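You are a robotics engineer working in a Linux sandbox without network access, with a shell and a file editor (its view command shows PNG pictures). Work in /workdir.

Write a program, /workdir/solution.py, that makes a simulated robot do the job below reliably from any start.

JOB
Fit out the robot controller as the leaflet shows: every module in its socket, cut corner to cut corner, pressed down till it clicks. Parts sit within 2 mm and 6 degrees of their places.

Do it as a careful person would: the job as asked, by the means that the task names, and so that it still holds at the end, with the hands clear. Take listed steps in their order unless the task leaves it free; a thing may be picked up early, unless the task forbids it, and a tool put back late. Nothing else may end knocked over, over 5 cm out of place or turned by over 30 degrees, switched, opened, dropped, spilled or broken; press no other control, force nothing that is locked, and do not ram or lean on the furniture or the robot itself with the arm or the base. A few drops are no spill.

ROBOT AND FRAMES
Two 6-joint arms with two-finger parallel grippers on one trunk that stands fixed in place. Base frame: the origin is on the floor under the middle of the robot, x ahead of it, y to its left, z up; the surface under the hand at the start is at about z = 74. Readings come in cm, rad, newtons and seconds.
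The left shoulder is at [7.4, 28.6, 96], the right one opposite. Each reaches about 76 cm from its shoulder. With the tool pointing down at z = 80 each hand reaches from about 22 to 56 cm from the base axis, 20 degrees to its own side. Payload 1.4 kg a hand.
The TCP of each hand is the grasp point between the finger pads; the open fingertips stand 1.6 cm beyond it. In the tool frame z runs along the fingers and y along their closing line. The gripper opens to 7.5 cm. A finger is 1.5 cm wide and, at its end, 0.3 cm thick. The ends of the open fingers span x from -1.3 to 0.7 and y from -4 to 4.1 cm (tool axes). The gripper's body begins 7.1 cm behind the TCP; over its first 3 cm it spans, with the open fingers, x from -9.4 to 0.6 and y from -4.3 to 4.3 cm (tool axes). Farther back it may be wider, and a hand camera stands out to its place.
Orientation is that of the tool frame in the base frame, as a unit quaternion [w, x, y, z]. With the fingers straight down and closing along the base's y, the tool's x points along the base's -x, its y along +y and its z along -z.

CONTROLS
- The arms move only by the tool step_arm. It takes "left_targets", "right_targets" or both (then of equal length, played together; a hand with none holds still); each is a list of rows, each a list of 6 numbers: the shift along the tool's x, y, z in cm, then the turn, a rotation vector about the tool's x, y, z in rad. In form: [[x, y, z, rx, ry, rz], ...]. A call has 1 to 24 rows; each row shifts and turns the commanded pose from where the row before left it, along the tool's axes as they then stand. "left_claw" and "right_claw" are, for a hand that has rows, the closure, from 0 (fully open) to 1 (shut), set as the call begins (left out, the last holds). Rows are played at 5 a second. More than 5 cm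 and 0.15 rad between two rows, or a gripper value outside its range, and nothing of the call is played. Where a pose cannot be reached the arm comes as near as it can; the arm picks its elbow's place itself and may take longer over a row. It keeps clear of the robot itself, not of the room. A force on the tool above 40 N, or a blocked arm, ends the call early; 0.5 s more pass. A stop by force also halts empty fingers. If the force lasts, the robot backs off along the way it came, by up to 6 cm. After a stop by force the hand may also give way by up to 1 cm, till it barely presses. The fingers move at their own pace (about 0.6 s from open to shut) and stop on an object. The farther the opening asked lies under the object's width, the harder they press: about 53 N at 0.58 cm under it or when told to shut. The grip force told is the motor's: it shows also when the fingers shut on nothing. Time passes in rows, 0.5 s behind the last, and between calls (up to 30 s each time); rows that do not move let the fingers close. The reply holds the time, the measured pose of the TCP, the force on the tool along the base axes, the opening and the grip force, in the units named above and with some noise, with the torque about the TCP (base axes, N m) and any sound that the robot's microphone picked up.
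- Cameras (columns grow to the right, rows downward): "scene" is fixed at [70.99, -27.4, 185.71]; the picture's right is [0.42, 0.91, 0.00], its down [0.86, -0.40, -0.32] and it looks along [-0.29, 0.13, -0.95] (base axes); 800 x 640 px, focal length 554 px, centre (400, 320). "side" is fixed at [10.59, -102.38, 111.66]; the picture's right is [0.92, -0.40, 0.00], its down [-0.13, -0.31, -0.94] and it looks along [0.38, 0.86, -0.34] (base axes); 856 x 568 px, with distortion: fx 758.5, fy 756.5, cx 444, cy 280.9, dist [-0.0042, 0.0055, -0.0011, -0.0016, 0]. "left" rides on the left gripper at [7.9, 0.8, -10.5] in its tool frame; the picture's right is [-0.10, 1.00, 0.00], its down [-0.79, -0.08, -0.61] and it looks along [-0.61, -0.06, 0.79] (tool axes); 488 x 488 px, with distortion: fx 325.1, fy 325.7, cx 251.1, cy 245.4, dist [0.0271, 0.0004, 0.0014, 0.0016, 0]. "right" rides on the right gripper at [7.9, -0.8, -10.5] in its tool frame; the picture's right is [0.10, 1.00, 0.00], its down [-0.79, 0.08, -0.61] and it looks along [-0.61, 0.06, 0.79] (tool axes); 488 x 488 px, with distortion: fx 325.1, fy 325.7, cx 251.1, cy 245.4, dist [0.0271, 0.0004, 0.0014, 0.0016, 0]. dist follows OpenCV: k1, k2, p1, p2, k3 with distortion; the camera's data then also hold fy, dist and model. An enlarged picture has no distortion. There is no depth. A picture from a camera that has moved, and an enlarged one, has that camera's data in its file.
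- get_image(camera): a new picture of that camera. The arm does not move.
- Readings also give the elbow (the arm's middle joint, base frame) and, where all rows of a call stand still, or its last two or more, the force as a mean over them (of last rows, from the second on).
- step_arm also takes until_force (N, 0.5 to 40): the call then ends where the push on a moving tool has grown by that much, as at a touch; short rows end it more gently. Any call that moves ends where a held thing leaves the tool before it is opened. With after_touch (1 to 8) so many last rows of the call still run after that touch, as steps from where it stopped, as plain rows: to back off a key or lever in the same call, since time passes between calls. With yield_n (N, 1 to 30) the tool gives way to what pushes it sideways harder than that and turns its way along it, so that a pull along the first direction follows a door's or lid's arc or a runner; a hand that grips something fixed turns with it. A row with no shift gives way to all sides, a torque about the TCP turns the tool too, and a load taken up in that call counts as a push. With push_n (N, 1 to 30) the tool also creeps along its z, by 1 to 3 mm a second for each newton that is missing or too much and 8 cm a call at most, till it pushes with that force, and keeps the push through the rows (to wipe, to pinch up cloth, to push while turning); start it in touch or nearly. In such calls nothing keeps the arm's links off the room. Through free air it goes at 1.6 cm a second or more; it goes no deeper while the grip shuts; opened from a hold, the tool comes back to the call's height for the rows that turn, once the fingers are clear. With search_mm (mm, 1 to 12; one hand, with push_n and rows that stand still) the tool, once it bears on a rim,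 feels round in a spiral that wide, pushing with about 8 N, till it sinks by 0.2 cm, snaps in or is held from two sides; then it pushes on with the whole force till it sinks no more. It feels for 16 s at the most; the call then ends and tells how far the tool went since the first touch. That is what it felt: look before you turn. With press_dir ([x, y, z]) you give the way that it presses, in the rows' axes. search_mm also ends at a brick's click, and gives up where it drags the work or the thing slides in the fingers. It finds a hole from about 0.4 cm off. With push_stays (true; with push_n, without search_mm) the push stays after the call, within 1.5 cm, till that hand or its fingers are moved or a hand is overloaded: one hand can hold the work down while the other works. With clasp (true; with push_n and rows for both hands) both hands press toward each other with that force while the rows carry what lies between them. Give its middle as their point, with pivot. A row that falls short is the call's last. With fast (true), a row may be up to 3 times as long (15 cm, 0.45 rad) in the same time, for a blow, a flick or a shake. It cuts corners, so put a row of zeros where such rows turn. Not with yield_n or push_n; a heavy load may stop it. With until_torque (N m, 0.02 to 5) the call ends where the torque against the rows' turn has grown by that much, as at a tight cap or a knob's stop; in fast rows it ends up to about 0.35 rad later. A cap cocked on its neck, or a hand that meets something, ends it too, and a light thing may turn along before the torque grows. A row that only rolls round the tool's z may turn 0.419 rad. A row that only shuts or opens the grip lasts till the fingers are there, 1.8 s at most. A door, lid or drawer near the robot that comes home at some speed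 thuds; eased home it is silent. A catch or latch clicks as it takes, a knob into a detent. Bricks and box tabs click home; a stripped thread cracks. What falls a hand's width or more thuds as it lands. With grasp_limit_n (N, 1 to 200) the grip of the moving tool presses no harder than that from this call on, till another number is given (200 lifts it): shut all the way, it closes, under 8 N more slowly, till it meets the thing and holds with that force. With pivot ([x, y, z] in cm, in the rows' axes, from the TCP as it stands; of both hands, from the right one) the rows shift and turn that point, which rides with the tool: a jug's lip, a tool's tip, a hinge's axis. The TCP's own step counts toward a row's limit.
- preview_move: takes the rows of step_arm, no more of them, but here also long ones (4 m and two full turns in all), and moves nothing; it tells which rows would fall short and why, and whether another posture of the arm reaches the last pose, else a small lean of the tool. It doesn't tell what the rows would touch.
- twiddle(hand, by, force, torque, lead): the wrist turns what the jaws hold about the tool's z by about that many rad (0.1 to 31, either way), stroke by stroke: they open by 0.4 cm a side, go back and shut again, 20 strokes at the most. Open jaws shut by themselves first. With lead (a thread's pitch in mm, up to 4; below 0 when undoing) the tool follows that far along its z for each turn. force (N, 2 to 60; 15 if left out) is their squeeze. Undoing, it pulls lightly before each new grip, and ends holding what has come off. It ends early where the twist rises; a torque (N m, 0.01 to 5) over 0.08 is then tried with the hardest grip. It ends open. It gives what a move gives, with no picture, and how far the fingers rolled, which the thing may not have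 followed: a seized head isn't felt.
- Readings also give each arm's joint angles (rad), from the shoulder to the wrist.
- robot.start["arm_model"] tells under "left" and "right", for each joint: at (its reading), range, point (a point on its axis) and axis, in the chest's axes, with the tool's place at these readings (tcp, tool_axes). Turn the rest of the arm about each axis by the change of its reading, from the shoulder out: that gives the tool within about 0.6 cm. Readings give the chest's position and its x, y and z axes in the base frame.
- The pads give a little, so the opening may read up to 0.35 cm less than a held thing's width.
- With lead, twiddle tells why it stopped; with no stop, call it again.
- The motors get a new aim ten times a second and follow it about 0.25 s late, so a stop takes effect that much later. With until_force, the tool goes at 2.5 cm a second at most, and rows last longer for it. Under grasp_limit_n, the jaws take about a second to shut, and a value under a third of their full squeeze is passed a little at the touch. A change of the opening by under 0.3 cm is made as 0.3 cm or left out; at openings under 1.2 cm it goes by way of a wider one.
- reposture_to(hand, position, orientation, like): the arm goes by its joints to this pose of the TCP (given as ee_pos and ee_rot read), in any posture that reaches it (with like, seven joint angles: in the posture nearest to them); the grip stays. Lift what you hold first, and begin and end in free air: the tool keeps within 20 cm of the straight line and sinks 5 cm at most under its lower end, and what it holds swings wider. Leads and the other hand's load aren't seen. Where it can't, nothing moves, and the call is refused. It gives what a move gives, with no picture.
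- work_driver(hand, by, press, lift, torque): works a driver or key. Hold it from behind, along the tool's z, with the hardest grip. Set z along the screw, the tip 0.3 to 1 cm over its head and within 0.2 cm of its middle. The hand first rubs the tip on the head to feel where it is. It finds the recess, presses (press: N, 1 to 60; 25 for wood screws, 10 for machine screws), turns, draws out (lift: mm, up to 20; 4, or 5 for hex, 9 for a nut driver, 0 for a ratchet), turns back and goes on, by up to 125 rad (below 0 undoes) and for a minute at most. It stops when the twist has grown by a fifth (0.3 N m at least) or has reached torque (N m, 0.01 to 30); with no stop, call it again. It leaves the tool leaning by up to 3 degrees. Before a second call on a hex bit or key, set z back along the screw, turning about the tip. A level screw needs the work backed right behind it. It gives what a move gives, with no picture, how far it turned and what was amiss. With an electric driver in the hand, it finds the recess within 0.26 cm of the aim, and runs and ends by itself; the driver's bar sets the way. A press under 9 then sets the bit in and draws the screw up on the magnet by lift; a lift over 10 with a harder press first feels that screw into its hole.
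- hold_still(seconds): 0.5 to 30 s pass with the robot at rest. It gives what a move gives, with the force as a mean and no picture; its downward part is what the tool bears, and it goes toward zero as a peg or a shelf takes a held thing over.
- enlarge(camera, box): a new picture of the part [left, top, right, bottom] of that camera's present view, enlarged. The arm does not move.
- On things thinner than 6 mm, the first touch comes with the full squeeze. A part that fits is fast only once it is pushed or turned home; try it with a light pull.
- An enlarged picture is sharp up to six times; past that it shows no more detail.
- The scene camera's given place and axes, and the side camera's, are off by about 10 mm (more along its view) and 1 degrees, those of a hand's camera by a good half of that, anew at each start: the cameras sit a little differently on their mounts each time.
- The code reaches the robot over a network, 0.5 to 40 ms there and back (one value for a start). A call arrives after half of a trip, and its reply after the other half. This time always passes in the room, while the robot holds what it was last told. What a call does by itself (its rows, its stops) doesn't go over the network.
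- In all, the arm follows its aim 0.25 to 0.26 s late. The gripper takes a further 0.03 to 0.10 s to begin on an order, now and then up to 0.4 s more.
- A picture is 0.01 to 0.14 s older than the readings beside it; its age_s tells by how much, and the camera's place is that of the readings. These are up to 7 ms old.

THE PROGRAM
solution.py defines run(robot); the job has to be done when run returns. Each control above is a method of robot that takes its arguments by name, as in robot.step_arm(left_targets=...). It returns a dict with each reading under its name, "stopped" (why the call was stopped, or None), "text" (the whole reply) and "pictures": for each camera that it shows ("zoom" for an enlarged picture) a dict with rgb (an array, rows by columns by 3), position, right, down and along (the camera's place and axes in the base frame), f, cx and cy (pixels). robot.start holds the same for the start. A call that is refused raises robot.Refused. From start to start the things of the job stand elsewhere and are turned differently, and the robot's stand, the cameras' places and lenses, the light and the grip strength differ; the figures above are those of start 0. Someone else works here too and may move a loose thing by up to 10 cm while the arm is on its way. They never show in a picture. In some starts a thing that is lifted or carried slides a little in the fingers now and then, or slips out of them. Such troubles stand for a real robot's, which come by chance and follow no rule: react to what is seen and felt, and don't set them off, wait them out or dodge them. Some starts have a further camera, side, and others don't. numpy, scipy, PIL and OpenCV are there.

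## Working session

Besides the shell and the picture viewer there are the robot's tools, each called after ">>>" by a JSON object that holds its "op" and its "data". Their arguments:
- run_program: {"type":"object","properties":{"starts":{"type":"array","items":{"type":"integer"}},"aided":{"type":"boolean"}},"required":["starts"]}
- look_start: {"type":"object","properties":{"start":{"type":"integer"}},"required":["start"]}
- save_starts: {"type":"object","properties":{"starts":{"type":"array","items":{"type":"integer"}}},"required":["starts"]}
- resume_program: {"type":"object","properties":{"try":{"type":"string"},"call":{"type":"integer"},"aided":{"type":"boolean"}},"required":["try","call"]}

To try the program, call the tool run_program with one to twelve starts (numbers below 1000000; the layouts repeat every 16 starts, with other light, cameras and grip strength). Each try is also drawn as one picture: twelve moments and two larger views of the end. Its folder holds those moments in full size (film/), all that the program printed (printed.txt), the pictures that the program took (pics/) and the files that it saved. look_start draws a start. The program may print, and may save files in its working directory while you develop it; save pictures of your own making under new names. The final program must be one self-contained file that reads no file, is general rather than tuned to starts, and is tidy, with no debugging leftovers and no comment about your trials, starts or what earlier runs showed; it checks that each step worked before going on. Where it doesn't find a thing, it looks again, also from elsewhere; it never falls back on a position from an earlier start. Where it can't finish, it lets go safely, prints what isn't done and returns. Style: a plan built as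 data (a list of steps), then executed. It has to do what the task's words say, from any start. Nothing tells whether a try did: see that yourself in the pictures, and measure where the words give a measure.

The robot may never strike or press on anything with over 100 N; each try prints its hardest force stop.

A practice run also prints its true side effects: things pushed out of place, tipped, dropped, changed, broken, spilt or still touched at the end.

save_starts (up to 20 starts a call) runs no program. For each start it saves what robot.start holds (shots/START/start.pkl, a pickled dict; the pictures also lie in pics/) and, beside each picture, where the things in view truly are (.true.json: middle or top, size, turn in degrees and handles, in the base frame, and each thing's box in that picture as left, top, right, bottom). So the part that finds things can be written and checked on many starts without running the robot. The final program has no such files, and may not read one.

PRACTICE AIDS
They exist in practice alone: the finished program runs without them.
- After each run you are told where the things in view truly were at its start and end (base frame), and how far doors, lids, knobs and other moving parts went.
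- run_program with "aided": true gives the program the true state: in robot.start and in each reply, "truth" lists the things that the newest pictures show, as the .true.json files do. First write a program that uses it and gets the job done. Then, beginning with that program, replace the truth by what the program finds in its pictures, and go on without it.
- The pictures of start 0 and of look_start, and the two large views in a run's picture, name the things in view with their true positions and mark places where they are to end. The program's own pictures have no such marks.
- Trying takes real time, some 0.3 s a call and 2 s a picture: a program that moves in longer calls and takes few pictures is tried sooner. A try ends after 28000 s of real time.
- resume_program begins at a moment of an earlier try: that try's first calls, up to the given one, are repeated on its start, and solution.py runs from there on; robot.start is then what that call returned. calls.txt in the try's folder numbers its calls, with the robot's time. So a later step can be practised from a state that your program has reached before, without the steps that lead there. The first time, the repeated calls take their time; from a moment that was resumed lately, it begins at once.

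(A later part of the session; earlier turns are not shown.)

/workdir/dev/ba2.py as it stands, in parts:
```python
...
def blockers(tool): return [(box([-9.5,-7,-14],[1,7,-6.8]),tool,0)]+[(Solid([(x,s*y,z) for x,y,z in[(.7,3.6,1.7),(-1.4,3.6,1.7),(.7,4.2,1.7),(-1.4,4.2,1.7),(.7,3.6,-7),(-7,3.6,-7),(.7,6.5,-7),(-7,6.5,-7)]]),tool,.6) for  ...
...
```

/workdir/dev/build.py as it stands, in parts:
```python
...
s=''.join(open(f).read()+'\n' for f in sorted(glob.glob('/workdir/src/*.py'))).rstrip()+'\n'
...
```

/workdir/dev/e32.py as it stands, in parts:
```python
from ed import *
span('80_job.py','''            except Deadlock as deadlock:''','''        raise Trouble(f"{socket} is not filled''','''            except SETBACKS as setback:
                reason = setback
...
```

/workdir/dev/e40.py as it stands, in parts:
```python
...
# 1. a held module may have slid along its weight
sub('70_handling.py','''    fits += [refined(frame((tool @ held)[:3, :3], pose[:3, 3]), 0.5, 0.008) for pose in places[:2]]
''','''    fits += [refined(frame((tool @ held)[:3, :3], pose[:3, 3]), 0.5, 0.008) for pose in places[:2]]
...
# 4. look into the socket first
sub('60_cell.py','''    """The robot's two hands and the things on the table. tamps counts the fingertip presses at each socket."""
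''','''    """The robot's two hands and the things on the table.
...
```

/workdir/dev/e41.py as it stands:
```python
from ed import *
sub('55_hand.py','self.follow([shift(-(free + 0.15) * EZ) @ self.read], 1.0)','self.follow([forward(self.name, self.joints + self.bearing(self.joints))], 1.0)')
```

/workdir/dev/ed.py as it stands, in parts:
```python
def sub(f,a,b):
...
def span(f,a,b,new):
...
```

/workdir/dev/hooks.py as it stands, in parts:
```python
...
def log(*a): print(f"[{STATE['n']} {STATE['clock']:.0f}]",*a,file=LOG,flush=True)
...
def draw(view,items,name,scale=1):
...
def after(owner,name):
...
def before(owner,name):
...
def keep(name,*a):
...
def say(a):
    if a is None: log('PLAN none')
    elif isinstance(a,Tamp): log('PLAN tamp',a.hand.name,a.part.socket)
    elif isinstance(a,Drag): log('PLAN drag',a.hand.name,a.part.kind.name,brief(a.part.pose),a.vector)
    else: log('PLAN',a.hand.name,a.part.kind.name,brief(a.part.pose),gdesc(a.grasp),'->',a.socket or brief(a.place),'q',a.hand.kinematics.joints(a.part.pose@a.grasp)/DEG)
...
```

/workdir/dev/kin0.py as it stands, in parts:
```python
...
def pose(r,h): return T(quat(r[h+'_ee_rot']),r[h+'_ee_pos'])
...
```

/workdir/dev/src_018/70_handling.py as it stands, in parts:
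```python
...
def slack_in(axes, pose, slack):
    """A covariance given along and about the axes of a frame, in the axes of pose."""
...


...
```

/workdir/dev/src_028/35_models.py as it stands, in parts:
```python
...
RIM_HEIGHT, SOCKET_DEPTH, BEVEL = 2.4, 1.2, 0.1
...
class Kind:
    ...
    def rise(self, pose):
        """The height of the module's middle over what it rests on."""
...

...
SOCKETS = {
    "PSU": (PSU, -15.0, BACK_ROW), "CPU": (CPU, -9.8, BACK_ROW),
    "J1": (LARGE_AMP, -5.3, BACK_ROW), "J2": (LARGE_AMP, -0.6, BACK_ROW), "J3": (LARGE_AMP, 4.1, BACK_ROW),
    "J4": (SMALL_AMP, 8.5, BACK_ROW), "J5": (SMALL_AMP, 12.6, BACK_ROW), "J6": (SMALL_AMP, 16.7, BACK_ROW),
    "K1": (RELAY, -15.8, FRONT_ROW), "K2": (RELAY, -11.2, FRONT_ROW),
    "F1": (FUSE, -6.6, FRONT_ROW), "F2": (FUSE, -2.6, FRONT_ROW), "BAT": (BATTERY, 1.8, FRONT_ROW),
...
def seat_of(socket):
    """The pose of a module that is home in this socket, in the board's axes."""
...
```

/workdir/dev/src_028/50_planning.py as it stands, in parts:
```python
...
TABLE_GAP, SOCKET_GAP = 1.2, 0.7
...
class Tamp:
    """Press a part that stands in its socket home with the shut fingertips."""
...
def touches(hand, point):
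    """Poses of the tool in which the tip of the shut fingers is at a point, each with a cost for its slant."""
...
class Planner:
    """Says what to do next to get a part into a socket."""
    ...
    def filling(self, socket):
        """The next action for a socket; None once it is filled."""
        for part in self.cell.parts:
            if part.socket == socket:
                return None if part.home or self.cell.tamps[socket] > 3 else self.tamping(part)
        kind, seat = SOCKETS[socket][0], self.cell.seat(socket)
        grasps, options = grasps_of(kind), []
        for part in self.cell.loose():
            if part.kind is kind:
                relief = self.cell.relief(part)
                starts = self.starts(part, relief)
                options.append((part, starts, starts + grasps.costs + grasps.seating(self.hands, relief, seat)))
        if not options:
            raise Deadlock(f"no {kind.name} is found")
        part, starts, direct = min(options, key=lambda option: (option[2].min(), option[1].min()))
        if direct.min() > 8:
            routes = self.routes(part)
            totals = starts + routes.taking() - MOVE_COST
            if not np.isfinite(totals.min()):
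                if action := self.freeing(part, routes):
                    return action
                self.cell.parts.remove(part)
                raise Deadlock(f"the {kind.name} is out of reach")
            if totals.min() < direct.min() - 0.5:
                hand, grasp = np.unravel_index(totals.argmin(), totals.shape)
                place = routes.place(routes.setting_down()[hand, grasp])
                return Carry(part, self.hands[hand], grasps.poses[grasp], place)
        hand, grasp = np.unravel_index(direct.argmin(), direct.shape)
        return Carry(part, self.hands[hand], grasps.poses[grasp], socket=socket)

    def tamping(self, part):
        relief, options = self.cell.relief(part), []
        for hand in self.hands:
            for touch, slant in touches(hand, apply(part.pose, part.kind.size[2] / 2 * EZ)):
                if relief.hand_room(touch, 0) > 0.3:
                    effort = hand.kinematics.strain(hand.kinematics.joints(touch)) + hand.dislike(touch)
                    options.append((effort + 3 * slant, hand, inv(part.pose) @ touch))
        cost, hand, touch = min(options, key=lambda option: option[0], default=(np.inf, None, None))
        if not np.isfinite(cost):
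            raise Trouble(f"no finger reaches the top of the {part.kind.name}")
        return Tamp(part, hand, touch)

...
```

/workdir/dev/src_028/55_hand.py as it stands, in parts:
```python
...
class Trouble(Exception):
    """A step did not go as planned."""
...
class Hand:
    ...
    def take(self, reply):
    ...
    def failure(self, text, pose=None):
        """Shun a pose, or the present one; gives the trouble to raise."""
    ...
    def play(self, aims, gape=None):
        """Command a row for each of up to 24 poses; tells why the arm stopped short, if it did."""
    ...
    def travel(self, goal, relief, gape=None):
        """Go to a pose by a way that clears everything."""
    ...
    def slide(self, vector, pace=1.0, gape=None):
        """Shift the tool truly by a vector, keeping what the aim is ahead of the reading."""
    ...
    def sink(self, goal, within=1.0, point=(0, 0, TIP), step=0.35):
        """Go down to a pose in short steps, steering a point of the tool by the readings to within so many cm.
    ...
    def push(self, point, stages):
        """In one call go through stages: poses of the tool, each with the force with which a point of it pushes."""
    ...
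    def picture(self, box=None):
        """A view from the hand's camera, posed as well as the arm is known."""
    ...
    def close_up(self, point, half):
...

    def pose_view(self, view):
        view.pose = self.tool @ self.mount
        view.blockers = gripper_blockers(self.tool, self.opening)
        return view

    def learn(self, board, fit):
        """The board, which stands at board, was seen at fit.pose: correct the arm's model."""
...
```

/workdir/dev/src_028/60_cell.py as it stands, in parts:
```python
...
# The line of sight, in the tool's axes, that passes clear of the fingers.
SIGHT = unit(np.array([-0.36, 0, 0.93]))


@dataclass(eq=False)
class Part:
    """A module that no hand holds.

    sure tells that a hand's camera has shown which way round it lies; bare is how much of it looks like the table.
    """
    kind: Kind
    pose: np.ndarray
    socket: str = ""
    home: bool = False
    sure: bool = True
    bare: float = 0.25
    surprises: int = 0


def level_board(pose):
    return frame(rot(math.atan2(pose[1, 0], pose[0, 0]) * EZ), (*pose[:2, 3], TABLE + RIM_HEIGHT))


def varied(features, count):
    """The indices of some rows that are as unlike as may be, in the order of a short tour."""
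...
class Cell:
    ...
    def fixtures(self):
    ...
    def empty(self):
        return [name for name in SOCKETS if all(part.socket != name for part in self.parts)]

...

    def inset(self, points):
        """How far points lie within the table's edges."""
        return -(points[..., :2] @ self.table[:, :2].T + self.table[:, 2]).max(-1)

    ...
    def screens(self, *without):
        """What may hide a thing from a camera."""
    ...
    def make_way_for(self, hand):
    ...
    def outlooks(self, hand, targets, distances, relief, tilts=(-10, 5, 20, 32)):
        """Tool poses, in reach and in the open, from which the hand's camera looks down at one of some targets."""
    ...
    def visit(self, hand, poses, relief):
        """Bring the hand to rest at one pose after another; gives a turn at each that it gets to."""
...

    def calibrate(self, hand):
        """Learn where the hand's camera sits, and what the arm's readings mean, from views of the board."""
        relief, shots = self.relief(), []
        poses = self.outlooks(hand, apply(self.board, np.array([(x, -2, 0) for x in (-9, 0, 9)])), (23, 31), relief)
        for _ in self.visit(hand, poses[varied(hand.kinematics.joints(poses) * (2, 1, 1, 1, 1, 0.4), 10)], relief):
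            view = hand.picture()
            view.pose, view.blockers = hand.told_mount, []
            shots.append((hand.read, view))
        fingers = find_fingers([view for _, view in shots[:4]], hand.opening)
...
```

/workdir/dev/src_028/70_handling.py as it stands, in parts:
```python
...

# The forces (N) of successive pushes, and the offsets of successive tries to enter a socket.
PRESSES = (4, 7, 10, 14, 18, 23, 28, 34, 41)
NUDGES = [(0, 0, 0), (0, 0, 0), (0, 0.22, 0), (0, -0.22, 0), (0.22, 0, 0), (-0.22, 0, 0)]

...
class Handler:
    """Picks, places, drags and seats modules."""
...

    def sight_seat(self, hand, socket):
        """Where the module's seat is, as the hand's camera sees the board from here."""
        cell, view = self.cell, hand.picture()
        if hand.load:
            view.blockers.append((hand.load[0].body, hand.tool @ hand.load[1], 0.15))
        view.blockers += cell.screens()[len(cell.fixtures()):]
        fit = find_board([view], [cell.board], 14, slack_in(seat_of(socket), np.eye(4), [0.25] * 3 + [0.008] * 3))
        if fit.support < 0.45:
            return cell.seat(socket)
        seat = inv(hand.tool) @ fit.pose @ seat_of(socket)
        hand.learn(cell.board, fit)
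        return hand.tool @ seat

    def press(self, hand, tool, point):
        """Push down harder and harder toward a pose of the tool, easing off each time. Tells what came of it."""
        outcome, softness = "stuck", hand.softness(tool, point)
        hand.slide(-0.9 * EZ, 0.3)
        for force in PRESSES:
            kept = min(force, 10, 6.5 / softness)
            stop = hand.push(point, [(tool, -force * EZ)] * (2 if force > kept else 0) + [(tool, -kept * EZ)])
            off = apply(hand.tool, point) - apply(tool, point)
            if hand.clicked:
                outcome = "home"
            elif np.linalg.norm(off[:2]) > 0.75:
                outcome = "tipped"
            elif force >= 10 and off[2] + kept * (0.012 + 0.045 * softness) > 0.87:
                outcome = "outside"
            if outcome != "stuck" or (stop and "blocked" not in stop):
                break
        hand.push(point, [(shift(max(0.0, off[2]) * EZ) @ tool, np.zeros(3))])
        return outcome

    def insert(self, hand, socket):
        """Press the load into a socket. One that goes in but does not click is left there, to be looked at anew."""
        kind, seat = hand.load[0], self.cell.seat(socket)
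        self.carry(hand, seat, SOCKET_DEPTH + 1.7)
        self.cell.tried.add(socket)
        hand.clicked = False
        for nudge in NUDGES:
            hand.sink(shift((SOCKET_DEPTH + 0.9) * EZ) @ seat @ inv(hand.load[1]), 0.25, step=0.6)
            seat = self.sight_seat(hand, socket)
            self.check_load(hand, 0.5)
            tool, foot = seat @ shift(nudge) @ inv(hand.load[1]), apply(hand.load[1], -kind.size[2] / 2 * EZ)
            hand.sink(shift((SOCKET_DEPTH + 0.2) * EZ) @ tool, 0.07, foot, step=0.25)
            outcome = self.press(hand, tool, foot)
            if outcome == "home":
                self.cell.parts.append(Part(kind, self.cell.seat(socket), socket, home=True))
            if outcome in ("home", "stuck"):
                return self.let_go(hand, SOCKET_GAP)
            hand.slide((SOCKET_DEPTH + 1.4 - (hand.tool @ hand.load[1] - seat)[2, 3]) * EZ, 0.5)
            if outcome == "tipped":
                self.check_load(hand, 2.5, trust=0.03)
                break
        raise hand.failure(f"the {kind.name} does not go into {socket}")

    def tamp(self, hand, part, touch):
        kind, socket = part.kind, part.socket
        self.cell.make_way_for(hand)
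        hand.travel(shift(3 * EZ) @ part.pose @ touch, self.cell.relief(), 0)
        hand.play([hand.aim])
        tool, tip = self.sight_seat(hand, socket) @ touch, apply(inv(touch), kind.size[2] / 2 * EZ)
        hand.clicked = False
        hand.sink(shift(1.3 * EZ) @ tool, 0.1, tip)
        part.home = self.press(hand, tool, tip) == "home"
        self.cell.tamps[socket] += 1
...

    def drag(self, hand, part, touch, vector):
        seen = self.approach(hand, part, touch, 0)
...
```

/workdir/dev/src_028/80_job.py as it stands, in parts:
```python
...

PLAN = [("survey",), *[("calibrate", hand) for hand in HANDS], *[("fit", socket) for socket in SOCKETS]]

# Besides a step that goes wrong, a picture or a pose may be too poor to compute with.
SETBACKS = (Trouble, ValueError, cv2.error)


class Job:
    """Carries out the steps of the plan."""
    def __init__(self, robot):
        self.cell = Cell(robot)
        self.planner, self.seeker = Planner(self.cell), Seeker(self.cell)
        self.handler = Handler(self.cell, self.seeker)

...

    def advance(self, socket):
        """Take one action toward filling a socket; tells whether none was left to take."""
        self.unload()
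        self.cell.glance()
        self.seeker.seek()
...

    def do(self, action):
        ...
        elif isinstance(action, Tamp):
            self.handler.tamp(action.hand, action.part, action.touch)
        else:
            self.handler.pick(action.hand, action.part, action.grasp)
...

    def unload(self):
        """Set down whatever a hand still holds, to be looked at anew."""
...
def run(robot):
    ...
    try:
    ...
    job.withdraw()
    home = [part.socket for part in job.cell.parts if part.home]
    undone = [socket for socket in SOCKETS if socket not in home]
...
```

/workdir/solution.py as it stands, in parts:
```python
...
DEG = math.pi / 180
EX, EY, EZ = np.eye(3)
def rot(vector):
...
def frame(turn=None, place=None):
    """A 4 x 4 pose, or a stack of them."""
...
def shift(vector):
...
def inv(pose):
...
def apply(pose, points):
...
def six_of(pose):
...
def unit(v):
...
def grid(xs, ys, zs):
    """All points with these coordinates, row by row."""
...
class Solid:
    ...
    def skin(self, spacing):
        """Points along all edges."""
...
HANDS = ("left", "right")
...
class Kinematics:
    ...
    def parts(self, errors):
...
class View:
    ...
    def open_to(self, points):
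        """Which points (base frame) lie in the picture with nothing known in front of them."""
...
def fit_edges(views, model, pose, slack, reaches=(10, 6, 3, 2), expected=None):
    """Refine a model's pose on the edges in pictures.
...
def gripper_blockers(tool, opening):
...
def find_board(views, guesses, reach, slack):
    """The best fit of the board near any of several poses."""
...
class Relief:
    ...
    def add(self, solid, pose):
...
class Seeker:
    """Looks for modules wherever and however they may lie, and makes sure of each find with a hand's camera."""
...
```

```bash
cd /workdir
cat src/35_models.py; sed -n 1,92p src/30_views.py; grep -n "def slack_in" -A12 src/*.py; grep -n "def touches" -A22 src/50_planning.py; grep -n "^class Tamp" -B2 -A8 src/50_planning.py
```

```text
# ---------------------------------------------------------------- the things of the job
# A module's axes: x through its thickness, y along its length, z up from its foot.
# Its cut corner is at (+x, -y), and so is that of each socket in the board's axes.

TABLE = 74.0
RIM_HEIGHT, SOCKET_DEPTH, BEVEL = 2.4, 1.2, 0.1


def outline(width, length, cut, grow=0.0):
    cut, x, y = cut + grow * (2 - math.sqrt(2)), width / 2 + grow, length / 2 + grow
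    return np.array([(-x, -y, 0), (x - cut, -y, 0), (x, cut - y, 0), (x, y, 0), (-x, y, 0)])


class Kind:
    """A type of module: its shape and its looks."""

    def __init__(self, name, size, cut, colour, finned=False):
        self.name, self.size, self.cut, self.colour, self.finned = name, np.array(size, float), cut, colour, finned
        width, length, height = size
        self.weight = 0.0095 * width * length * height
        rings = [(-BEVEL, -height / 2), (0, BEVEL - height / 2), (0, height / 2 - BEVEL), (-BEVEL, height / 2)]
        self.shape = Solid(np.vstack([outline(width, length, cut, grow) + z * EZ for grow, z in rings]))
        self.body = Solid(np.vstack([outline(width, length, cut) + z * EZ for z in (-height / 2, height / 2)]))
        self.skin = self.body.skin(0.7)
        lines = [(a, b, None, 1) for a, b, _, _ in self.shape.edges]
        faces = [(i, j) for _, _, i, j in self.shape.edges]
        self.all_marks = marks_along(lines, max(size) / 22)
        self.beside = np.array(faces)[self.all_marks.lines]
        upright = np.abs(self.shape.normals[:, 2])
        self.bevelled = ((upright > 0.1) & (upright < 0.9))[self.beside].any(1)

    def marks(self, eye, focal):
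        marks = self.all_marks
        facing = np.einsum("nk,njk->nj", unit(eye - marks.points), self.shape.normals[self.beside])
        front, back = facing.max(1), facing.min(1)
        weights = np.where(back < 0, 1.0, np.where(self.bevelled, 0.2, 0.6))
        weights = weights * (front > 0) * ((back < 0) | (back > 0.08))
        marks = Marks(marks.points, marks.ways, marks.sides, weights, marks.lines)
        return marks[weights > 0]

    def rise(self, pose):
        """The height of the module's middle over what it rests on."""
        return -(self.shape.corners @ pose[2, :3]).min()


PSU = Kind("power supply", (4.0, 7.2, 6.4), 0.6, "plain")
CPU = Kind("processor module", (2.0, 7.2, 6.4), 0.6, "plain")
LARGE_AMP = Kind("large amplifier", (2.6, 7.2, 7.0), 0.6, "plain", finned=True)
SMALL_AMP = Kind("small amplifier", (2.0, 6.0, 5.6), 0.6, "blue", finned=True)
RELAY = Kind("safety relay", (2.2, 3.6, 4.2), 0.6, "yellow")
FUSE = Kind("fuse carrier", (1.4, 2.8, 3.2), 0.49, "orange")
BATTERY = Kind("backup battery", (2.4, 2.4, 4.0), 0.6, "purple")
GREEN = Kind("green terminal block", (1.8, 2.7, 3.0), 0.5, "green")
RED = Kind("red terminal block", (1.8, 3.4, 3.0), 0.5, "red")
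GREY = Kind("grey terminal block", (1.8, 4.2, 3.0), 0.5, "plain")

# The board's axes: x along its rows, y toward its back wall, the origin at the height of the sockets' rims.
BACK_ROW, FRONT_ROW = 3.74, -5.06
SOCKETS = {
    "PSU": (PSU, -15.0, BACK_ROW), "CPU": (CPU, -9.8, BACK_ROW),
    "J1": (LARGE_AMP, -5.3, BACK_ROW), "J2": (LARGE_AMP, -0.6, BACK_ROW), "J3": (LARGE_AMP, 4.1, BACK_ROW),
    "J4": (SMALL_AMP, 8.5, BACK_ROW), "J5": (SMALL_AMP, 12.6, BACK_ROW), "J6": (SMALL_AMP, 16.7, BACK_ROW),
    "K1": (RELAY, -15.8, FRONT_ROW), "K2": (RELAY, -11.2, FRONT_ROW),
    "F1": (FUSE, -6.6, FRONT_ROW), "F2": (FUSE, -2.6, FRONT_ROW), "BAT": (BATTERY, 1.8, FRONT_ROW),
    "X1": (GREEN, 6.6, FRONT_ROW), "X2": (RED, 11.3, FRONT_ROW), "X3": (GREY, 16.0, FRONT_ROW),
}


def seat_of(socket):
    """The pose of a module that is home in this socket, in the board's axes."""
    kind, x, y = SOCKETS[socket]
    return shift((x, y, kind.size[2] / 2 - SOCKET_DEPTH))


class BoardModel:
    """The edges of the sockets: both sides of the light rim, and the feet of the walls."""

    RINGS = ((0.35, 0, -1, 1.0), (0.15, 0, 1, 1.0), (0.33, -SOCKET_DEPTH, -1, 0.5), (0.04, -SOCKET_DEPTH, 1, 0.5))

    def __init__(self):
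        lines, notes = [], []
        for kind, x, y in SOCKETS.values():
            for ring, (grow, z, lighter, weight) in enumerate(self.RINGS):
                corners = outline(*kind.size[:2], kind.cut, grow) + (x, y, z)
                for a, b in zip(corners, np.roll(corners, -1, 0)):
                    outward = unit(np.cross(b - a, EZ))
                    lines.append((a, b, outward * lighter, weight))
                    notes.append((ring, *outward, x, y, *kind.size[:2] / 2))
        self.all_marks = marks_along(lines, 0.6)
        self.notes = np.array(notes)[self.all_marks.lines]

    def marks(self, eye, focal):
        ring, outward, middle, half = self.notes[:, 0], self.notes[:, 1:4], self.notes[:, 4:6], self.notes[:, 6:]
        sight = eye - self.all_marks.points
        facing = np.sum(unit(sight) * outward, 1)
        at_rim = self.all_marks.points + sight * SOCKET_DEPTH / np.maximum(sight[:, 2:], 0.1)
        beyond = (np.abs(at_rim[:, :2] - middle) - half).max(1)
        clear = ((ring < 2) | ((ring == 2) & (facing > 0.2) & (beyond < 1.4))
                 | ((ring == 3) & (facing < -0.2) & (beyond < -0.1)))
        scale = focal / np.linalg.norm(sight, axis=1) * np.sqrt(1 - facing ** 2)
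        return self.all_marks[clear & (scale > 5)]


BOARD = BoardModel()
BOARD_SOLIDS = (box((-19.7, -9.4, -RIM_HEIGHT), (19.7, 9.4, -SOCKET_DEPTH)),
                box((-17.4, -7.5, -SOCKET_DEPTH), (18.1, 7.7, 0)), box((-19.7, 8.8, -RIM_HEIGHT), (19.7, 9.4, 1.1)))


class LeafletModel:
    """The leaflet's outline. Its axes: the origin in the middle of its foot, x to its back, z up."""

    def __init__(self):
        slope = np.array([14.7, 0, 26.0])
        self.corners = np.array([21 * EY, -21 * EY, slope - 21 * EY, slope + 21 * EY])
        self.solid = Solid(np.vstack([self.corners, self.corners * (0, 1.04, 0) + 19 * EX]))
        inward = (slope, EY, -slope, -EY)
        self.all_marks = marks_along([(a, b, unit(side), 1) for a, b, side in
                                      zip(self.corners, np.roll(self.corners, -1, 0), inward)], 1.0)

    def marks(self, eye, focal):
        return self.all_marks


LEAFLET = LeafletModel()

# The robot itself: the deck that carries the arms and juts over the table's edge, the mast and the shoulders.
DECK = box((-9, -44, 78.5), (16.8, 44, 86.5))
ROBOT_SOLIDS = (DECK, box((-9, -5, TABLE), (2, 5, 170)), box((0, -35, TABLE), (11, -25, 115)),
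                box((0, 25, TABLE), (11, 35, 115)))

# ---------------------------------------------------------------- pictures and edge fitting


def camera_pose(picture):
    axes = np.stack([picture["right"], picture["down"], picture["along"]], 1).astype(float)
    left, _, right = np.linalg.svd(axes)
    return frame(left @ right, picture["position"])


class View:
    """A picture freed of distortion, with the pose of its camera."""

    def __init__(self, picture, pose=None):
        rgb = np.asarray(picture["rgb"])
        self.f, self.cx, self.cy = float(picture["f"]), picture["cx"] - 0.5, picture["cy"] - 0.5
        if picture.get("dist") is not None:
            lens = np.array([[self.f, 0, self.cx], [0, picture.get("fy", self.f), self.cy], [0, 0, 1]])
            plain = np.array([[self.f, 0, self.cx], [0, self.f, self.cy], [0, 0, 1]])
            maps = cv2.initUndistortRectifyMap(lens, np.array(picture["dist"], float), None, plain,
                                               rgb.shape[1::-1], cv2.CV_32FC1)
            rgb = cv2.remap(rgb, *maps, cv2.INTER_CUBIC, borderMode=cv2.BORDER_REPLICATE)
        self.image = cv2.GaussianBlur(rgb.astype(np.float32), (0, 0), 0.7)
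        self.size = np.array(rgb.shape[1::-1])
        self.pose = camera_pose(picture) if pose is None else pose
        self.blockers = []

    def pixels(self, seen):
        depth = np.maximum(seen[..., 2:], 1e-3)
        return seen[..., :2] / depth * self.f + (self.cx, self.cy)

    def project(self, points):
        return self.pixels(apply(inv(self.pose), np.asarray(points, float)))

    def rays(self, pixels):
        pixels = np.asarray(pixels, float)
        flat = (pixels - (self.cx, self.cy)) / self.f
        return np.concatenate([flat, np.ones_like(flat[..., :1])], -1) @ self.pose[:3, :3].T

    def on_level(self, pixels, height):
        rays = self.rays(pixels)
        return self.pose[:3, 3] + rays * (height - self.pose[2, 3]) / rays[..., 2:]

    def inside(self, pixels, border=3):
        return np.all((pixels >= border) & (pixels <= self.size - 1 - border), -1)

    def colours(self, pixels, image=None):
        flat = pixels.reshape(len(pixels), -1, 2).astype(np.float32)
        found = cv2.remap(self.image if image is None else image, flat[..., 0], flat[..., 1],
                          cv2.INTER_LINEAR, borderMode=cv2.BORDER_REPLICATE)
        return found.reshape(pixels.shape[:-1] + (-1,))

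    def open_to(self, points):
        """Which points (base frame) lie in the picture with nothing known in front of them."""
        seen = apply(inv(self.pose), points)
        free = (seen[:, 2] > 1) & self.inside(self.pixels(seen))
        for solid, pose, margin in self.blockers:
            if free.any():
                back = inv(pose)
                free[free] = ~solid.hides(apply(back, self.pose[:3, 3]), apply(back, points[free]), margin)
        return free


def zoom_box(view, point, half):
    """The part of a picture that shows half cm around a point."""
    seen = apply(inv(view.pose), point)
    span = view.size / view.size.min() * np.clip(view.f * half / seen[2], view.size.min() / 12, view.size.min() / 2)
    middle = np.clip(view.pixels(seen), span, view.size - span)
    return [int(round(edge)) for edge in (*(middle - span), *(middle + span))]


@dataclass
class Marks:
    """Points on the edges of a model. side points to the lighter side, where that is known."""
    points: np.ndarray
    ways: np.ndarray
    sides: np.ndarray
    weights: np.ndarray
    lines: np.ndarray

    def __getitem__(self, which):
        return Marks(self.points[which], self.ways[which], self.sides[which], self.weights[which],
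                     self.lines[which])

    def __len__(self):
        return len(self.points)


def marks_along(lines, spacing):
    """Marks for lines given as (start, end, lighter side or None, weight)."""
    parts = []
    for index, (a, b, side, weight) in enumerate(lines):
src/40_finding.py:42:def slack_in(axes, pose, slack):
src/40_finding.py-43-    """A covariance given along and about the axes of a frame, in the axes of pose."""
src/40_finding.py-44-    carry = adjoint(inv(pose) @ axes)
src/40_finding.py-45-    return carry @ np.diag(np.array(slack) ** 2) @ carry.T
src/40_finding.py-46-
src/40_finding.py-47-
src/40_finding.py-48-def level_slack(pose, across, up, tilt, turn):
src/40_finding.py-49-    return slack_in(shift(pose[:3, 3]), pose, (across, across, up, tilt, tilt, turn))
src/40_finding.py-50-
src/40_finding.py-51-
src/40_finding.py-52-def resting(kind, turn, place):
src/40_finding.py-53-    """The pose of a module that rests on the table."""
src/40_finding.py-54-    pose = frame(turn, (place[0], place[1], 0))
142:def touches(hand, point):
143-    """Poses of the tool in which the tip of the shut fingers is at a point, each with a cost for its slant."""
144-    out = point - SHOULDER[hand.name]
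145-    for swing, tilt, roll in itertools.product((0, -30, 30, -60, 60), (0, 15, 30, 42, 52, 60), (0, 90, -90)):
146-        touch = tool_pose(None, math.atan2(out[1], out[0]) / DEG + swing, tilt, 0, roll)
147-        tip = apply(touch, TIP_CORNERS)
148-        yield shift(point - tip[tip[:, 2] < tip[:, 2].min() + 0.05].mean(0)) @ touch, tilt / 60
149-
150-
151-def plan_drag(part, routes, relief, inset):
152-    """The drag after which the part is easiest to take, or at least nearer; None if there is none."""
153-    kind, hands, middle = part.kind, routes.hands, part.pose[:3, 3]
154-    vectors = np.array([far * np.array([math.cos(a), math.sin(a), 0]) for far in (4, 7, 11, 16, 22)
155-                        for a in np.arange(24) * 15 * DEG])
156-    skin = apply(part.pose, kind.skin)
157-    core = skin - 0.45 * unit((skin - middle) * (1, 1, 0))
158-    core = core[relief.room(Relief.FINE, core[:, None]) > -0.5]
159-    if len(core):
160-        sweep = np.linspace(0, 1, 16)[1:, None, None, None] * vectors[:, None]
161-        vectors = vectors[relief.room(Relief.FINE, core + sweep).min(0) > -0.5]
162-    vectors = vectors[inset(middle + vectors) > 5]
163-    if not len(vectors):
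164-        return None
133-
134-@dataclass
135:class Tamp:
136-    """Press a part that stands in its socket home with the shut fingertips."""
137-    part: object
138-    hand: object
139-    touch: np.ndarray
140-
141-
142-def touches(hand, point):
143-    """Poses of the tool in which the tip of the shut fingers is at a point, each with a cost for its slant."""
```

```bash
cd /workdir; sed -n 1,140p src/10_geometry.py; sed -n 1,30p src/32_gripper.py
```

```text
"""Fits out the robot controller: every module into its socket, in the leaflet's order, pressed till it clicks.

The scene camera finds the board and the modules. Each arm then learns its own errors from its camera's views of the
board. A module is set down and taken anew till a hand holds it so that it can be pressed home. Whatever is moved,
slips or falls is sought again. Lengths are in cm.
"""

import contextlib
import functools
import itertools
import math
from dataclasses import dataclass

import cv2
import numpy as np
from scipy.optimize import linear_sum_assignment
from scipy.spatial import ConvexHull
from scipy.spatial.transform import Rotation

# ---------------------------------------------------------------- geometry

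DEG = math.pi / 180
EX, EY, EZ = np.eye(3)


def rot(vector):
    return Rotation.from_rotvec(np.asarray(vector, float)).as_matrix()


def rotvec(matrix):
    return Rotation.from_matrix(matrix).as_rotvec()


def frame(turn=None, place=None):
    """A 4 x 4 pose, or a stack of them."""
    turn = np.eye(3) if turn is None else np.asarray(turn, float)
    place = np.zeros(3) if place is None else np.asarray(place, float)
    pose = np.zeros(np.broadcast_shapes(turn.shape[:-2], place.shape[:-1]) + (4, 4))
    pose[..., :3, :3], pose[..., :3, 3], pose[..., 3, 3] = turn, place, 1
    return pose


def shift(vector):
    return frame(None, vector)


def inv(pose):
    back = np.swapaxes(pose[..., :3, :3], -1, -2)
    return frame(back, -(back @ pose[..., :3, 3:])[..., 0])


def apply(pose, points):
    return points @ np.swapaxes(pose[..., :3, :3], -1, -2) + (
        pose[:3, 3] if pose.ndim == 2 else pose[..., None, :3, 3])


def motion(six):
    """The pose for a shift (cm) and a rotation vector (rad)."""
    return frame(rot(six[3:6]), six[:3])


def six_of(pose):
    return np.concatenate([pose[:3, 3], rotvec(pose[:3, :3])])


def adjoint(pose):
    """Carries a small motion from a frame's own axes to those in which its pose is given."""
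    turn = pose[:3, :3]
    return np.block([[turn, np.cross(pose[:3, 3], turn.T).T], [np.zeros((3, 3)), turn]])


def apart(a, b):
    """Distance (cm) and angle (degrees) between two poses."""
    d = six_of(inv(a) @ b)
    return float(np.linalg.norm(d[:3])), float(np.linalg.norm(d[3:]) / DEG)


def between(a, b, part):
    turn = rotvec(a[:3, :3].T @ b[:3, :3])
    return frame(a[:3, :3] @ rot(turn * part), a[:3, 3] * (1 - part) + b[:3, 3] * part)


def unit(v):
    return v / (np.linalg.norm(v, axis=-1, keepdims=True) + 1e-12)


def grid(xs, ys, zs):
    """All points with these coordinates, row by row."""
    return np.stack(np.meshgrid(xs, ys, zs), -1).reshape(-1, 3)


def turn_onto(a, b):
    """The least turn that takes one direction into another."""
    axis = np.cross(a, b)
    return rot(unit(axis) * math.atan2(np.linalg.norm(axis), a @ b))


class Solid:
    """A convex body: its corners, face planes and edges."""

    def __init__(self, points):
        points = np.asarray(points, float)
        hull = ConvexHull(points)
        planes = []
        for plane in hull.equations:
            if not any(np.allclose(plane, other, atol=1e-6) for other in planes):
                planes.append(plane)
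        self.corners = points[hull.vertices]
        self.normals, self.offsets = np.array(planes)[:, :3], np.array(planes)[:, 3]
        self.middle = self.corners.mean(0)
        self.radius = np.linalg.norm(self.corners - self.middle, axis=1).max()
        on = np.abs(self.corners @ self.normals.T + self.offsets) < 1e-5
        self.edges = []
        for i, j in itertools.combinations(range(len(planes)), 2):
            ends = np.flatnonzero(on[:, i] & on[:, j])
            if len(ends) == 2:
                self.edges.append((*self.corners[ends], i, j))

    def gap(self, points):
        """How far points lie outside (never overrated); negative inside."""
        return (points @ self.normals.T + self.offsets).max(-1)

    def hides(self, eye, points, margin=0.0):
        """Whether the body, grown by margin, cuts the sight lines from eye to points."""
        start = self.normals @ eye + self.offsets - margin
        rate = (points - eye) @ self.normals.T
        rate = np.where(np.abs(rate) < 1e-9, 1e-9, rate)
        cut = -start / rate
        enter = np.where(rate < 0, cut, 0).max(-1)
        leave = np.where(rate > 0, cut, 1).min(-1)
        return np.maximum(enter, 0) < np.minimum(leave, 1)

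    def skin(self, spacing):
        """Points along all edges."""
        lines = [np.linspace(a, b, int(np.linalg.norm(b - a) / spacing) + 2) for a, b, _, _ in self.edges]
        return np.unique(np.round(np.vstack(lines), 4), axis=0)


def box(low, high):
    return Solid(list(itertools.product(*zip(low, high))))

# ---------------------------------------------------------------- the gripper, in the tool's axes

WIDEST = 7.5
TIP, FRONT = 1.6, 0.7
# Level by level: z, the x of the finger's flank, and the finger's thickness.
FINGER = np.array([(1.6, -0.4, 0.25), (0.6, -1.3, 0.43), (-0.3, -2.0, 0.59), (-1.1, -2.6, 0.73), (-2.3, -3.6, 1.25),
                   (-3.5, -4.6, 1.75), (-4.3, -5.6, 2.1), (-4.9, -6.6, 2.3)])
FINGER_SOLIDS = [Solid([(x, y, z) for z, flank, thick in levels for x in (FRONT, flank) for y in (0, thick * side)])
                 for side in (1, -1) for levels in (FINGER[:4], np.vstack([FINGER[3:], (-6.6, -9.3, 2.6)]))]
PALM = box((-9.4, -7, -12), (1.2, 7, -5.9))


def gripper_blockers(tool, opening):
    sides = (1, 1, -1, -1)
    fingers = [(solid, tool @ shift(EY * side * opening / 2), 0.12) for solid, side in zip(FINGER_SOLIDS, sides)]
    return fingers + [(PALM, tool, 0.2)]


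def finger_points(opening):
    """Points that outline the fingers."""
    half = [(x, opening / 2 + y * thick, z) for z, flank, thick in FINGER[:6]
            for x, y in ((FRONT, 1), (flank, 0.5), ((FRONT + flank) / 2, 0.9), (FRONT, 0))[:2 + (z < 0) + (z < -2)]]
    return np.vstack([half, np.multiply(half, (1, -1, 1))])


def body_points(opening):
    """Points that outline the rest of the hand, camera included."""
    wide = max(4.2, opening / 2 + 2.4)
    rails = [(x, y, z) for x, z in ((FRONT, -6.4), (-9.3, -5.6)) for y in np.linspace(-wide, wide, 5)]
```

```bash
cd /workdir/dev; cat > e42.py <<'EOF'
from ed import *
# model: a module leaning in its socket
sub('35_models.py','''        return -(self.shape.corners @ pose[2, :3]).min()
''','''        return -(self.shape.corners @ pose[2, :3]).min()

    def leaning(self, lean):
        """The module's pose in its seat's axes when it leans in the socket by a rotation vector."""
        turn, half = rot(lean), self.size[2] / 2
        return frame(turn, (*turn[:2, 2] * half, self.rise(turn) - half))
''')
# what is known of a part
sub('60_cell.py','''    sure tells that a hand's camera has shown which way round it lies; bare is how much of it looks like the table.
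''','''    sure tells that a hand's camera has shown which way round it lies; bare is how much of it looks like the table.
    home tells that it has clicked; stance is then its pose in the seat's axes, once that has been seen.
''')
sub('60_cell.py','''    surprises: int = 0

''','''    surprises: int = 0
    stance: np.ndarray = None

    @property
    def upright(self):
        return self.stance is not None and np.linalg.norm(self.stance[:3, 3]) < UPRIGHT

''')
sub('60_cell.py','''SIGHT = unit(np.array([-0.36, 0, 0.93]))
''','''SIGHT = unit(np.array([-0.36, 0, 0.93]))
# How far a module's middle may be seen off its seat: the job's 0.2 cm, less a margin for the measurement.
UPRIGHT = 0.13
''')
sub('60_cell.py','''    def inset(self, points):''','''    def occupant(self, socket):
        return next((part for part in self.parts if part.socket == socket), None)

    def inset(self, points):''')
sub('60_cell.py','return [name for name in SOCKETS if all(part.socket != name for part in self.parts)]','return [name for name in SOCKETS if self.occupant(name) is None]')
sub('60_cell.py','''    def calibrate(self, hand):''','''    def sight_seat(self, hand, socket):
        """Where a module's seat is, as the hand's camera sees the board from here; None if it is not made out."""
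        view = hand.picture()
        if hand.load:
            view.blockers.append((hand.load[0].body, hand.tool @ hand.load[1], 0.15))
        view.blockers += self.screens()[len(self.fixtures()):]
        fit = find_board([view], [self.board], 14, slack_in(seat_of(socket), np.eye(4), [0.25] * 3 + [0.008] * 3))
        if fit.support < 0.45:
            return None
        seat = inv(hand.tool) @ fit.pose @ seat_of(socket)
        hand.learn(self.board, fit)
        return hand.tool @ seat

    def calibrate(self, hand):''')
span('70_handling.py','    def sight_seat(self, hand, socket):','    def press(self','''    def seat_for(self, hand, socket):
        """The seat as the hand's camera sees it, or else as the arm's model has it."""
        seen = self.cell.sight_seat(hand, socket)
        return self.cell.seat(socket) if seen is None else seen

''')
sub('70_handling.py','seat = self.sight_seat(hand, socket)','seat = self.seat_for(hand, socket)')
span('70_handling.py','    def tamp(self, hand, part, touch):','    def drag(self','''    def hover(self, hand, part, touch):
        """Bring the shut fingers over a module that stands in its socket; gives the seat as seen from there."""
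        self.cell.make_way_for(hand)
        hand.travel(shift(3 * EZ) @ part.pose @ touch, self.cell.relief(), 0)
        hand.play([hand.aim])
        self.cell.tamps[part.socket] += 1
        return self.seat_for(hand, part.socket)

    def tamp(self, hand, part, touch, point):
        tool, tip = self.hover(hand, part, touch) @ touch, apply(inv(touch), point)
        hand.clicked = False
        hand.sink(shift(1.3 * EZ) @ tool, 0.1, tip)
        part.home = self.press(hand, tool, tip) == "home"
        if not part.home:
            self.cell.parts.remove(part)
        hand.slide(3 * EZ)
        if not part.home:
            raise hand.failure(f"the {part.kind.name} does not click in {part.socket}")

    def straighten(self, hand, part, touch, point):
        """Bear on the raised side of a leaning module's top, and take that point to where it belongs."""
        tool, tip = self.hover(hand, part, touch) @ touch, apply(inv(touch), point)
        leaning = shift(part.pose[:3, :3] @ (apply(part.stance, point) - point)) @ tool
        part.stance = None
        hand.sink(shift(0.4 * EZ) @ leaning, 0.07, tip)
        hand.push(tip, [(leaning, -5 * EZ)] * 2 + [(tool, -STRAIGHTENING * EZ)] * 3
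                  + [(tool, -3 * EZ), (shift(0.4 * EZ) @ tool, np.zeros(3))])
        hand.slide(2 * EZ)

''')
sub('70_handling.py','''# The forces (N) of successive pushes, and the offsets of successive tries to enter a socket.
PRESSES = (4, 7, 10, 14, 18, 23, 28, 34, 41)
''','''# The forces (N) of successive pushes and of straightening, and the offsets of successive tries to enter a socket.
PRESSES, STRAIGHTENING = (4, 7, 10, 14, 18, 23, 28, 34, 41), 10
''')
# planning
sub('50_planning.py','''    """Press a part that stands in its socket home with the shut fingertips."""
    part: object
    hand: object
    touch: np.ndarray
''','''    """Press a part that stands in its socket home, or upright, with the shut fingertips on a point of its top."""
    part: object
    hand: object
    touch: np.ndarray
    point: np.ndarray
''')
sub('50_planning.py','''        for part in self.cell.parts:
            if part.socket == socket:
                return None if part.home or self.cell.tamps[socket] > 3 else self.tamping(part)
''','''        if part := self.cell.occupant(socket):
            return None if part.upright or self.cell.tamps[socket] >= (8 if part.home else 4) else self.tamping(part)
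''')
sub('50_planning.py','''        relief, options = self.cell.relief(part), []
        for hand in self.hands:
            for touch, slant in touches(hand, apply(part.pose, part.kind.size[2] / 2 * EZ)):
''','''        """A press on the middle of a part's top, or on the raised side of one that has clicked but leans."""
        relief, options, point = self.cell.relief(part), [], part.kind.size[2] / 2 * EZ
        if part.home:
            point = point - unit(part.stance[:3, 2] * (1, 1, 0)) * (part.kind.size / 2 - 0.5)
        for hand in self.hands:
            for touch, slant in touches(hand, apply(part.pose, point)):
''')
sub('50_planning.py','return Tamp(part, hand, touch)','return Tamp(part, hand, touch, point)')
# inspection
open('/workdir/src/67_inspecting.py','w').write('''
# ---------------------------------------------------------------- seeing how a module sits in its socket


def find_seated(view, kind, seat):
    """The best fit of a module that stands in its socket, where it may lean."""
    foot, slack = seat @ shift(-kind.size[2] / 2 * EZ), (0.03, 0.03, 0.03, 0.02, 0.02, 0.01)
    guesses = [seat @ kind.leaning(lean) for lean in grid((-0.03, 0, 0.03), np.linspace(-0.07, 0.07, 5), [0])]
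    return max((fit_edges([view], kind, guess, slack_in(foot, guess, slack), (12, 8, 6, 4, 3, 2)) for guess in guesses),
               key=lambda fit: fit.support)


class Inspector:
    """Measures the stance of a module that has clicked, against the board in the same hand camera's view."""

    def __init__(self, cell):
        self.cell = cell

    def inspect(self, part):
        """Take note of the part's stance. A part that no view shows in its socket is struck off."""
        for hand in self.viewers(part):
            seat = self.cell.sight_seat(hand, part.socket)
            if seat is not None:
                view = hand.close_up(apply(seat, part.kind.size[2] / 4 * EZ), part.kind.body.radius + 0.5)
                view.blockers += self.cell.screens(part)
                fit = find_seated(view, part.kind, seat)
                if fit.support > 0.6:
                    part.stance = part.kind.leaning(six_of(inv(seat) @ fit.pose)[3:] * (1, 1, 0))
                    return
        self.cell.parts.remove(part)
        raise Trouble(f"the {part.kind.name} is not seen in {part.socket}")

    def shows(self, hand, tool, part):
        """Whether a hand's camera, with the tool at a pose, has a near and steep view of the part's top."""
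        view, kind = hand.pose_view(hand.lens, tool), part.kind
        view.blockers += self.cell.screens(part)
        top = apply(part.pose, kind.skin[kind.skin[:, 2] > kind.size[2] / 2 - BEVEL])
        sight = top.mean(0) - view.pose[:3, 3]
        return np.linalg.norm(sight) < 28 and unit(sight)[2] < -0.8 and view.open_to(top).mean() > 0.85

    def viewers(self, part):
        """Gives a hand each time that one is at rest with a good view of the part: where it is, then elsewhere."""
        cell, relief, options = self.cell, self.cell.relief(), []
        for hand in cell.hands.values():
            if self.shows(hand, hand.tool, part):
                hand.play([hand.aim])
                yield hand
        for hand in cell.hands.values():
            poses = cell.outlooks(hand, [apply(part.pose, part.kind.size[2] / 2 * EZ)], (20,), relief)
            options.append((hand, [pose for pose in poses if self.shows(hand, pose, part)]))
        hand, poses = max(options, key=lambda option: len(option[1]))
        if poses:
            poses = np.array(poses)
            for _ in cell.visit(hand, poses[varied(poses[:, :3, :3] @ SIGHT, 4)], relief):
                yield hand
''')
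sub('55_hand.py','''    def pose_view(self, view):
        view.pose = self.tool @ self.mount
        view.blockers = gripper_blockers(self.tool, self.opening)
        return view
''','''    def pose_view(self, view, tool=None):
        tool = self.tool if tool is None else tool
        view.pose, view.blockers = tool @ self.mount, gripper_blockers(tool, self.opening)
        return view
''')
# the job
sub('80_job.py','''PLAN = [("survey",), *[("calibrate", hand) for hand in HANDS], *[("fit", socket) for socket in SOCKETS]]
''','''PLAN = [
    ("survey",),
    *[("calibrate", hand) for hand in HANDS],
    *[("fit", socket) for socket in SOCKETS],
    *[("recheck", socket) for socket in SOCKETS],
]
''')
sub('80_job.py','''        self.planner, self.seeker = Planner(self.cell), Seeker(self.cell)
''','''        self.planner, self.seeker, self.inspector = Planner(self.cell), Seeker(self.cell), Inspector(self.cell)
''')
sub('80_job.py','''    def advance(self, socket):
        """Take one action toward filling a socket; tells whether none was left to take."""
        self.unload()
''','''    def recheck(self, socket):
        """Later work may have pushed a module askew: look at it anew, and set it right if need be."""
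        if part := self.cell.occupant(socket):
            part.stance = None
        self.fit(socket)

    def advance(self, socket):
        """Take one action toward filling a socket; tells whether none was left to take."""
        self.unload()
        part = self.cell.occupant(socket)
        if part and part.home and part.stance is None:
            self.inspector.inspect(part)
''')
sub('80_job.py','''            self.handler.tamp(action.hand, action.part, action.touch)
''','''            press = self.handler.straighten if action.part.home else self.handler.tamp
            press(action.hand, action.part, action.touch, action.point)
''')
span('80_job.py','    home = [part.socket for',None,'''    done = [part.socket for part in job.cell.parts if part.upright]
    undone = ", ".join(socket for socket in SOCKETS if socket not in done)
    print(f"Not clicked home and upright: {undone}." if undone else "Every module has clicked and sits upright.")
''')
EOF
python e42.py; cat >> hooks.py <<'EOF'
def truth_in(kind,seat,c):
    t=STATE['last'].get('truth') or []
    ts=[x for x in (t if isinstance(t,list) else t.get('things',[])) if x.get('name')==kind.name and 'centre' in x]
    if not ts: return None
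    return min(ts,key=lambda x:np.linalg.norm(np.array(x['centre'])+c.robot_place[:3,3]-seat[:3,3]))
@before(Inspector,'inspect')
def _(s,part): STATE['cell']=s.cell;STATE['socket']=part.socket
@after(G,'find_seated')
def _(r,view,kind,seat):
    d=six_of(inv(seat)@r.pose);t=truth_in(kind,seat,STATE['cell']);sight=apply(inv(seat),view.pose[:3,3])
    log('  SEATED',STATE['socket'],round(r.support,2),r.count,d[:3],d[3:]/DEG,'off %.2f'%np.linalg.norm(kind.leaning(d[3:]*(1,1,0))[:3,3]),'eye',sight.round(0),t and (t['centre'],t['tilt'],t['foot_top_z']))
    draw(view,[(kind,r.pose)],'seated');keep('seated',view,kind,seat,STATE['socket'],t)
EOF
cat > t_lean.py <<'EOF'
_let=Handler.let_go;_rng=np.random.default_rng(5);_did=set()
def let_go(h,hand,gap):
    if gap==SOCKET_GAP and hand.clicked:
        a=_rng.choice([0,180,0,180,90,270,45,225])*DEG;v=h.cell.board[:3,:3]@np.array([math.cos(a),math.sin(a),0])*_rng.uniform(0.7,1.5)
        log('STRESS lean',round(a/DEG),np.linalg.norm(v).round(2));hand.slide(v+0.3*EZ,0.5)
    return _let(h,hand,gap)
Handler.let_go=let_go
_insp=Inspector.inspect;_shows=Inspector.shows
def inspect(s,part):
    _insp(s,part)
    if part.socket not in _did:
        _did.add(part.socket);first=part.stance;n=0
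        for hand in s.viewers(part):
            n+=1
            if n==1: continue
            seat=s.cell.sight_seat(hand,part.socket)
            if seat is not None:
                view=hand.close_up(apply(seat,part.kind.size[2]/4*EZ),part.kind.body.radius+0.5);view.blockers+=s.cell.screens(part);find_seated(view,part.kind,seat)
            if n==3: break
Inspector.inspect=inspect
PLAN[:]=[s for s in PLAN if s[0] not in('fit','recheck') or s[1] in('PSU','CPU','J1','J2','J3','J4')]
EOF
cd ..; python dev/build.py t_lean.py; python -m py_compile solution.py; awk 'length>120' src/*.py; sed -i "s/elif isinstance(a,Tamp): log('PLAN tamp',a.hand.name,a.part.socket)/elif isinstance(a,Tamp): log('PLAN straighten' if a.part.home else 'PLAN tamp',a.hand.name,a.point,'slant %.0f'%(math.acos(min(1,-a.touch[2,2]))\/DEG),a.part.socket)/" dev/hooks.py; grep -n "straighten" dev/hooks.py | cut -c1-120; sed -n 30,70p dev/smoke.py
```

```text
83:    elif isinstance(a,Tamp): log('PLAN straighten' if a.part.home else 'PLAN tamp',a.hand.name,a.point,'slant %.0f'%(
    def enlarge(s,camera,box):
        p=s.pic(camera);l,t,r,b=box;H,W=p['rgb'].shape[:2];assert 0<=l<r<=W and 0<=t<b<=H,box
        k=W/(r-l);p['rgb']=cv2.resize(p['rgb'][t:b,l:r],None,fx=k,fy=k,interpolation=cv2.INTER_CUBIC);p.update(f=p['f']*k,cx=(p['cx']-l)*k,cy=(p['cy']-t)*k,dist=None)
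        return dict(s.reply(),pictures={'zoom':p})
f=Fake(int(sys.argv[1]))
# a scene picture with the arms parked
import json
d=f'/workdir/runs/018_start{sys.argv[1]}/pics';first=sorted(glob.glob(d+'/*scene.png'))[1];print(first)
f.pics['scene']=dict(f.pics['scene'],rgb=np.array(Image.open(first).convert('RGB')))
j=Job(Tap(f));t=time.time();j.survey();print('survey',time.time()-t,[k.name for k in j.cell.missing()])
for h in j.cell.hands.values(): h.kinematics.sightings=[(h.joints,h.tool,np.eye(6))]
j.cell.glance();Seeker.seek=lambda s:None;print(j.seeker.part_at(PSU,j.cell.seat('PSU')).socket)
t=time.time();j.seeker.seek();print('seek',time.time()-t,[k.name for k in j.cell.missing()])
n=[0];_do=j.do
def do(a):
    n[0]+=1
    if n[0]>2: raise KeyboardInterrupt
    _do(a)
j.do=do
try: j.fit("PSU")
except (Trouble,KeyboardInterrupt) as e: print(repr(e))
j.withdraw()
```

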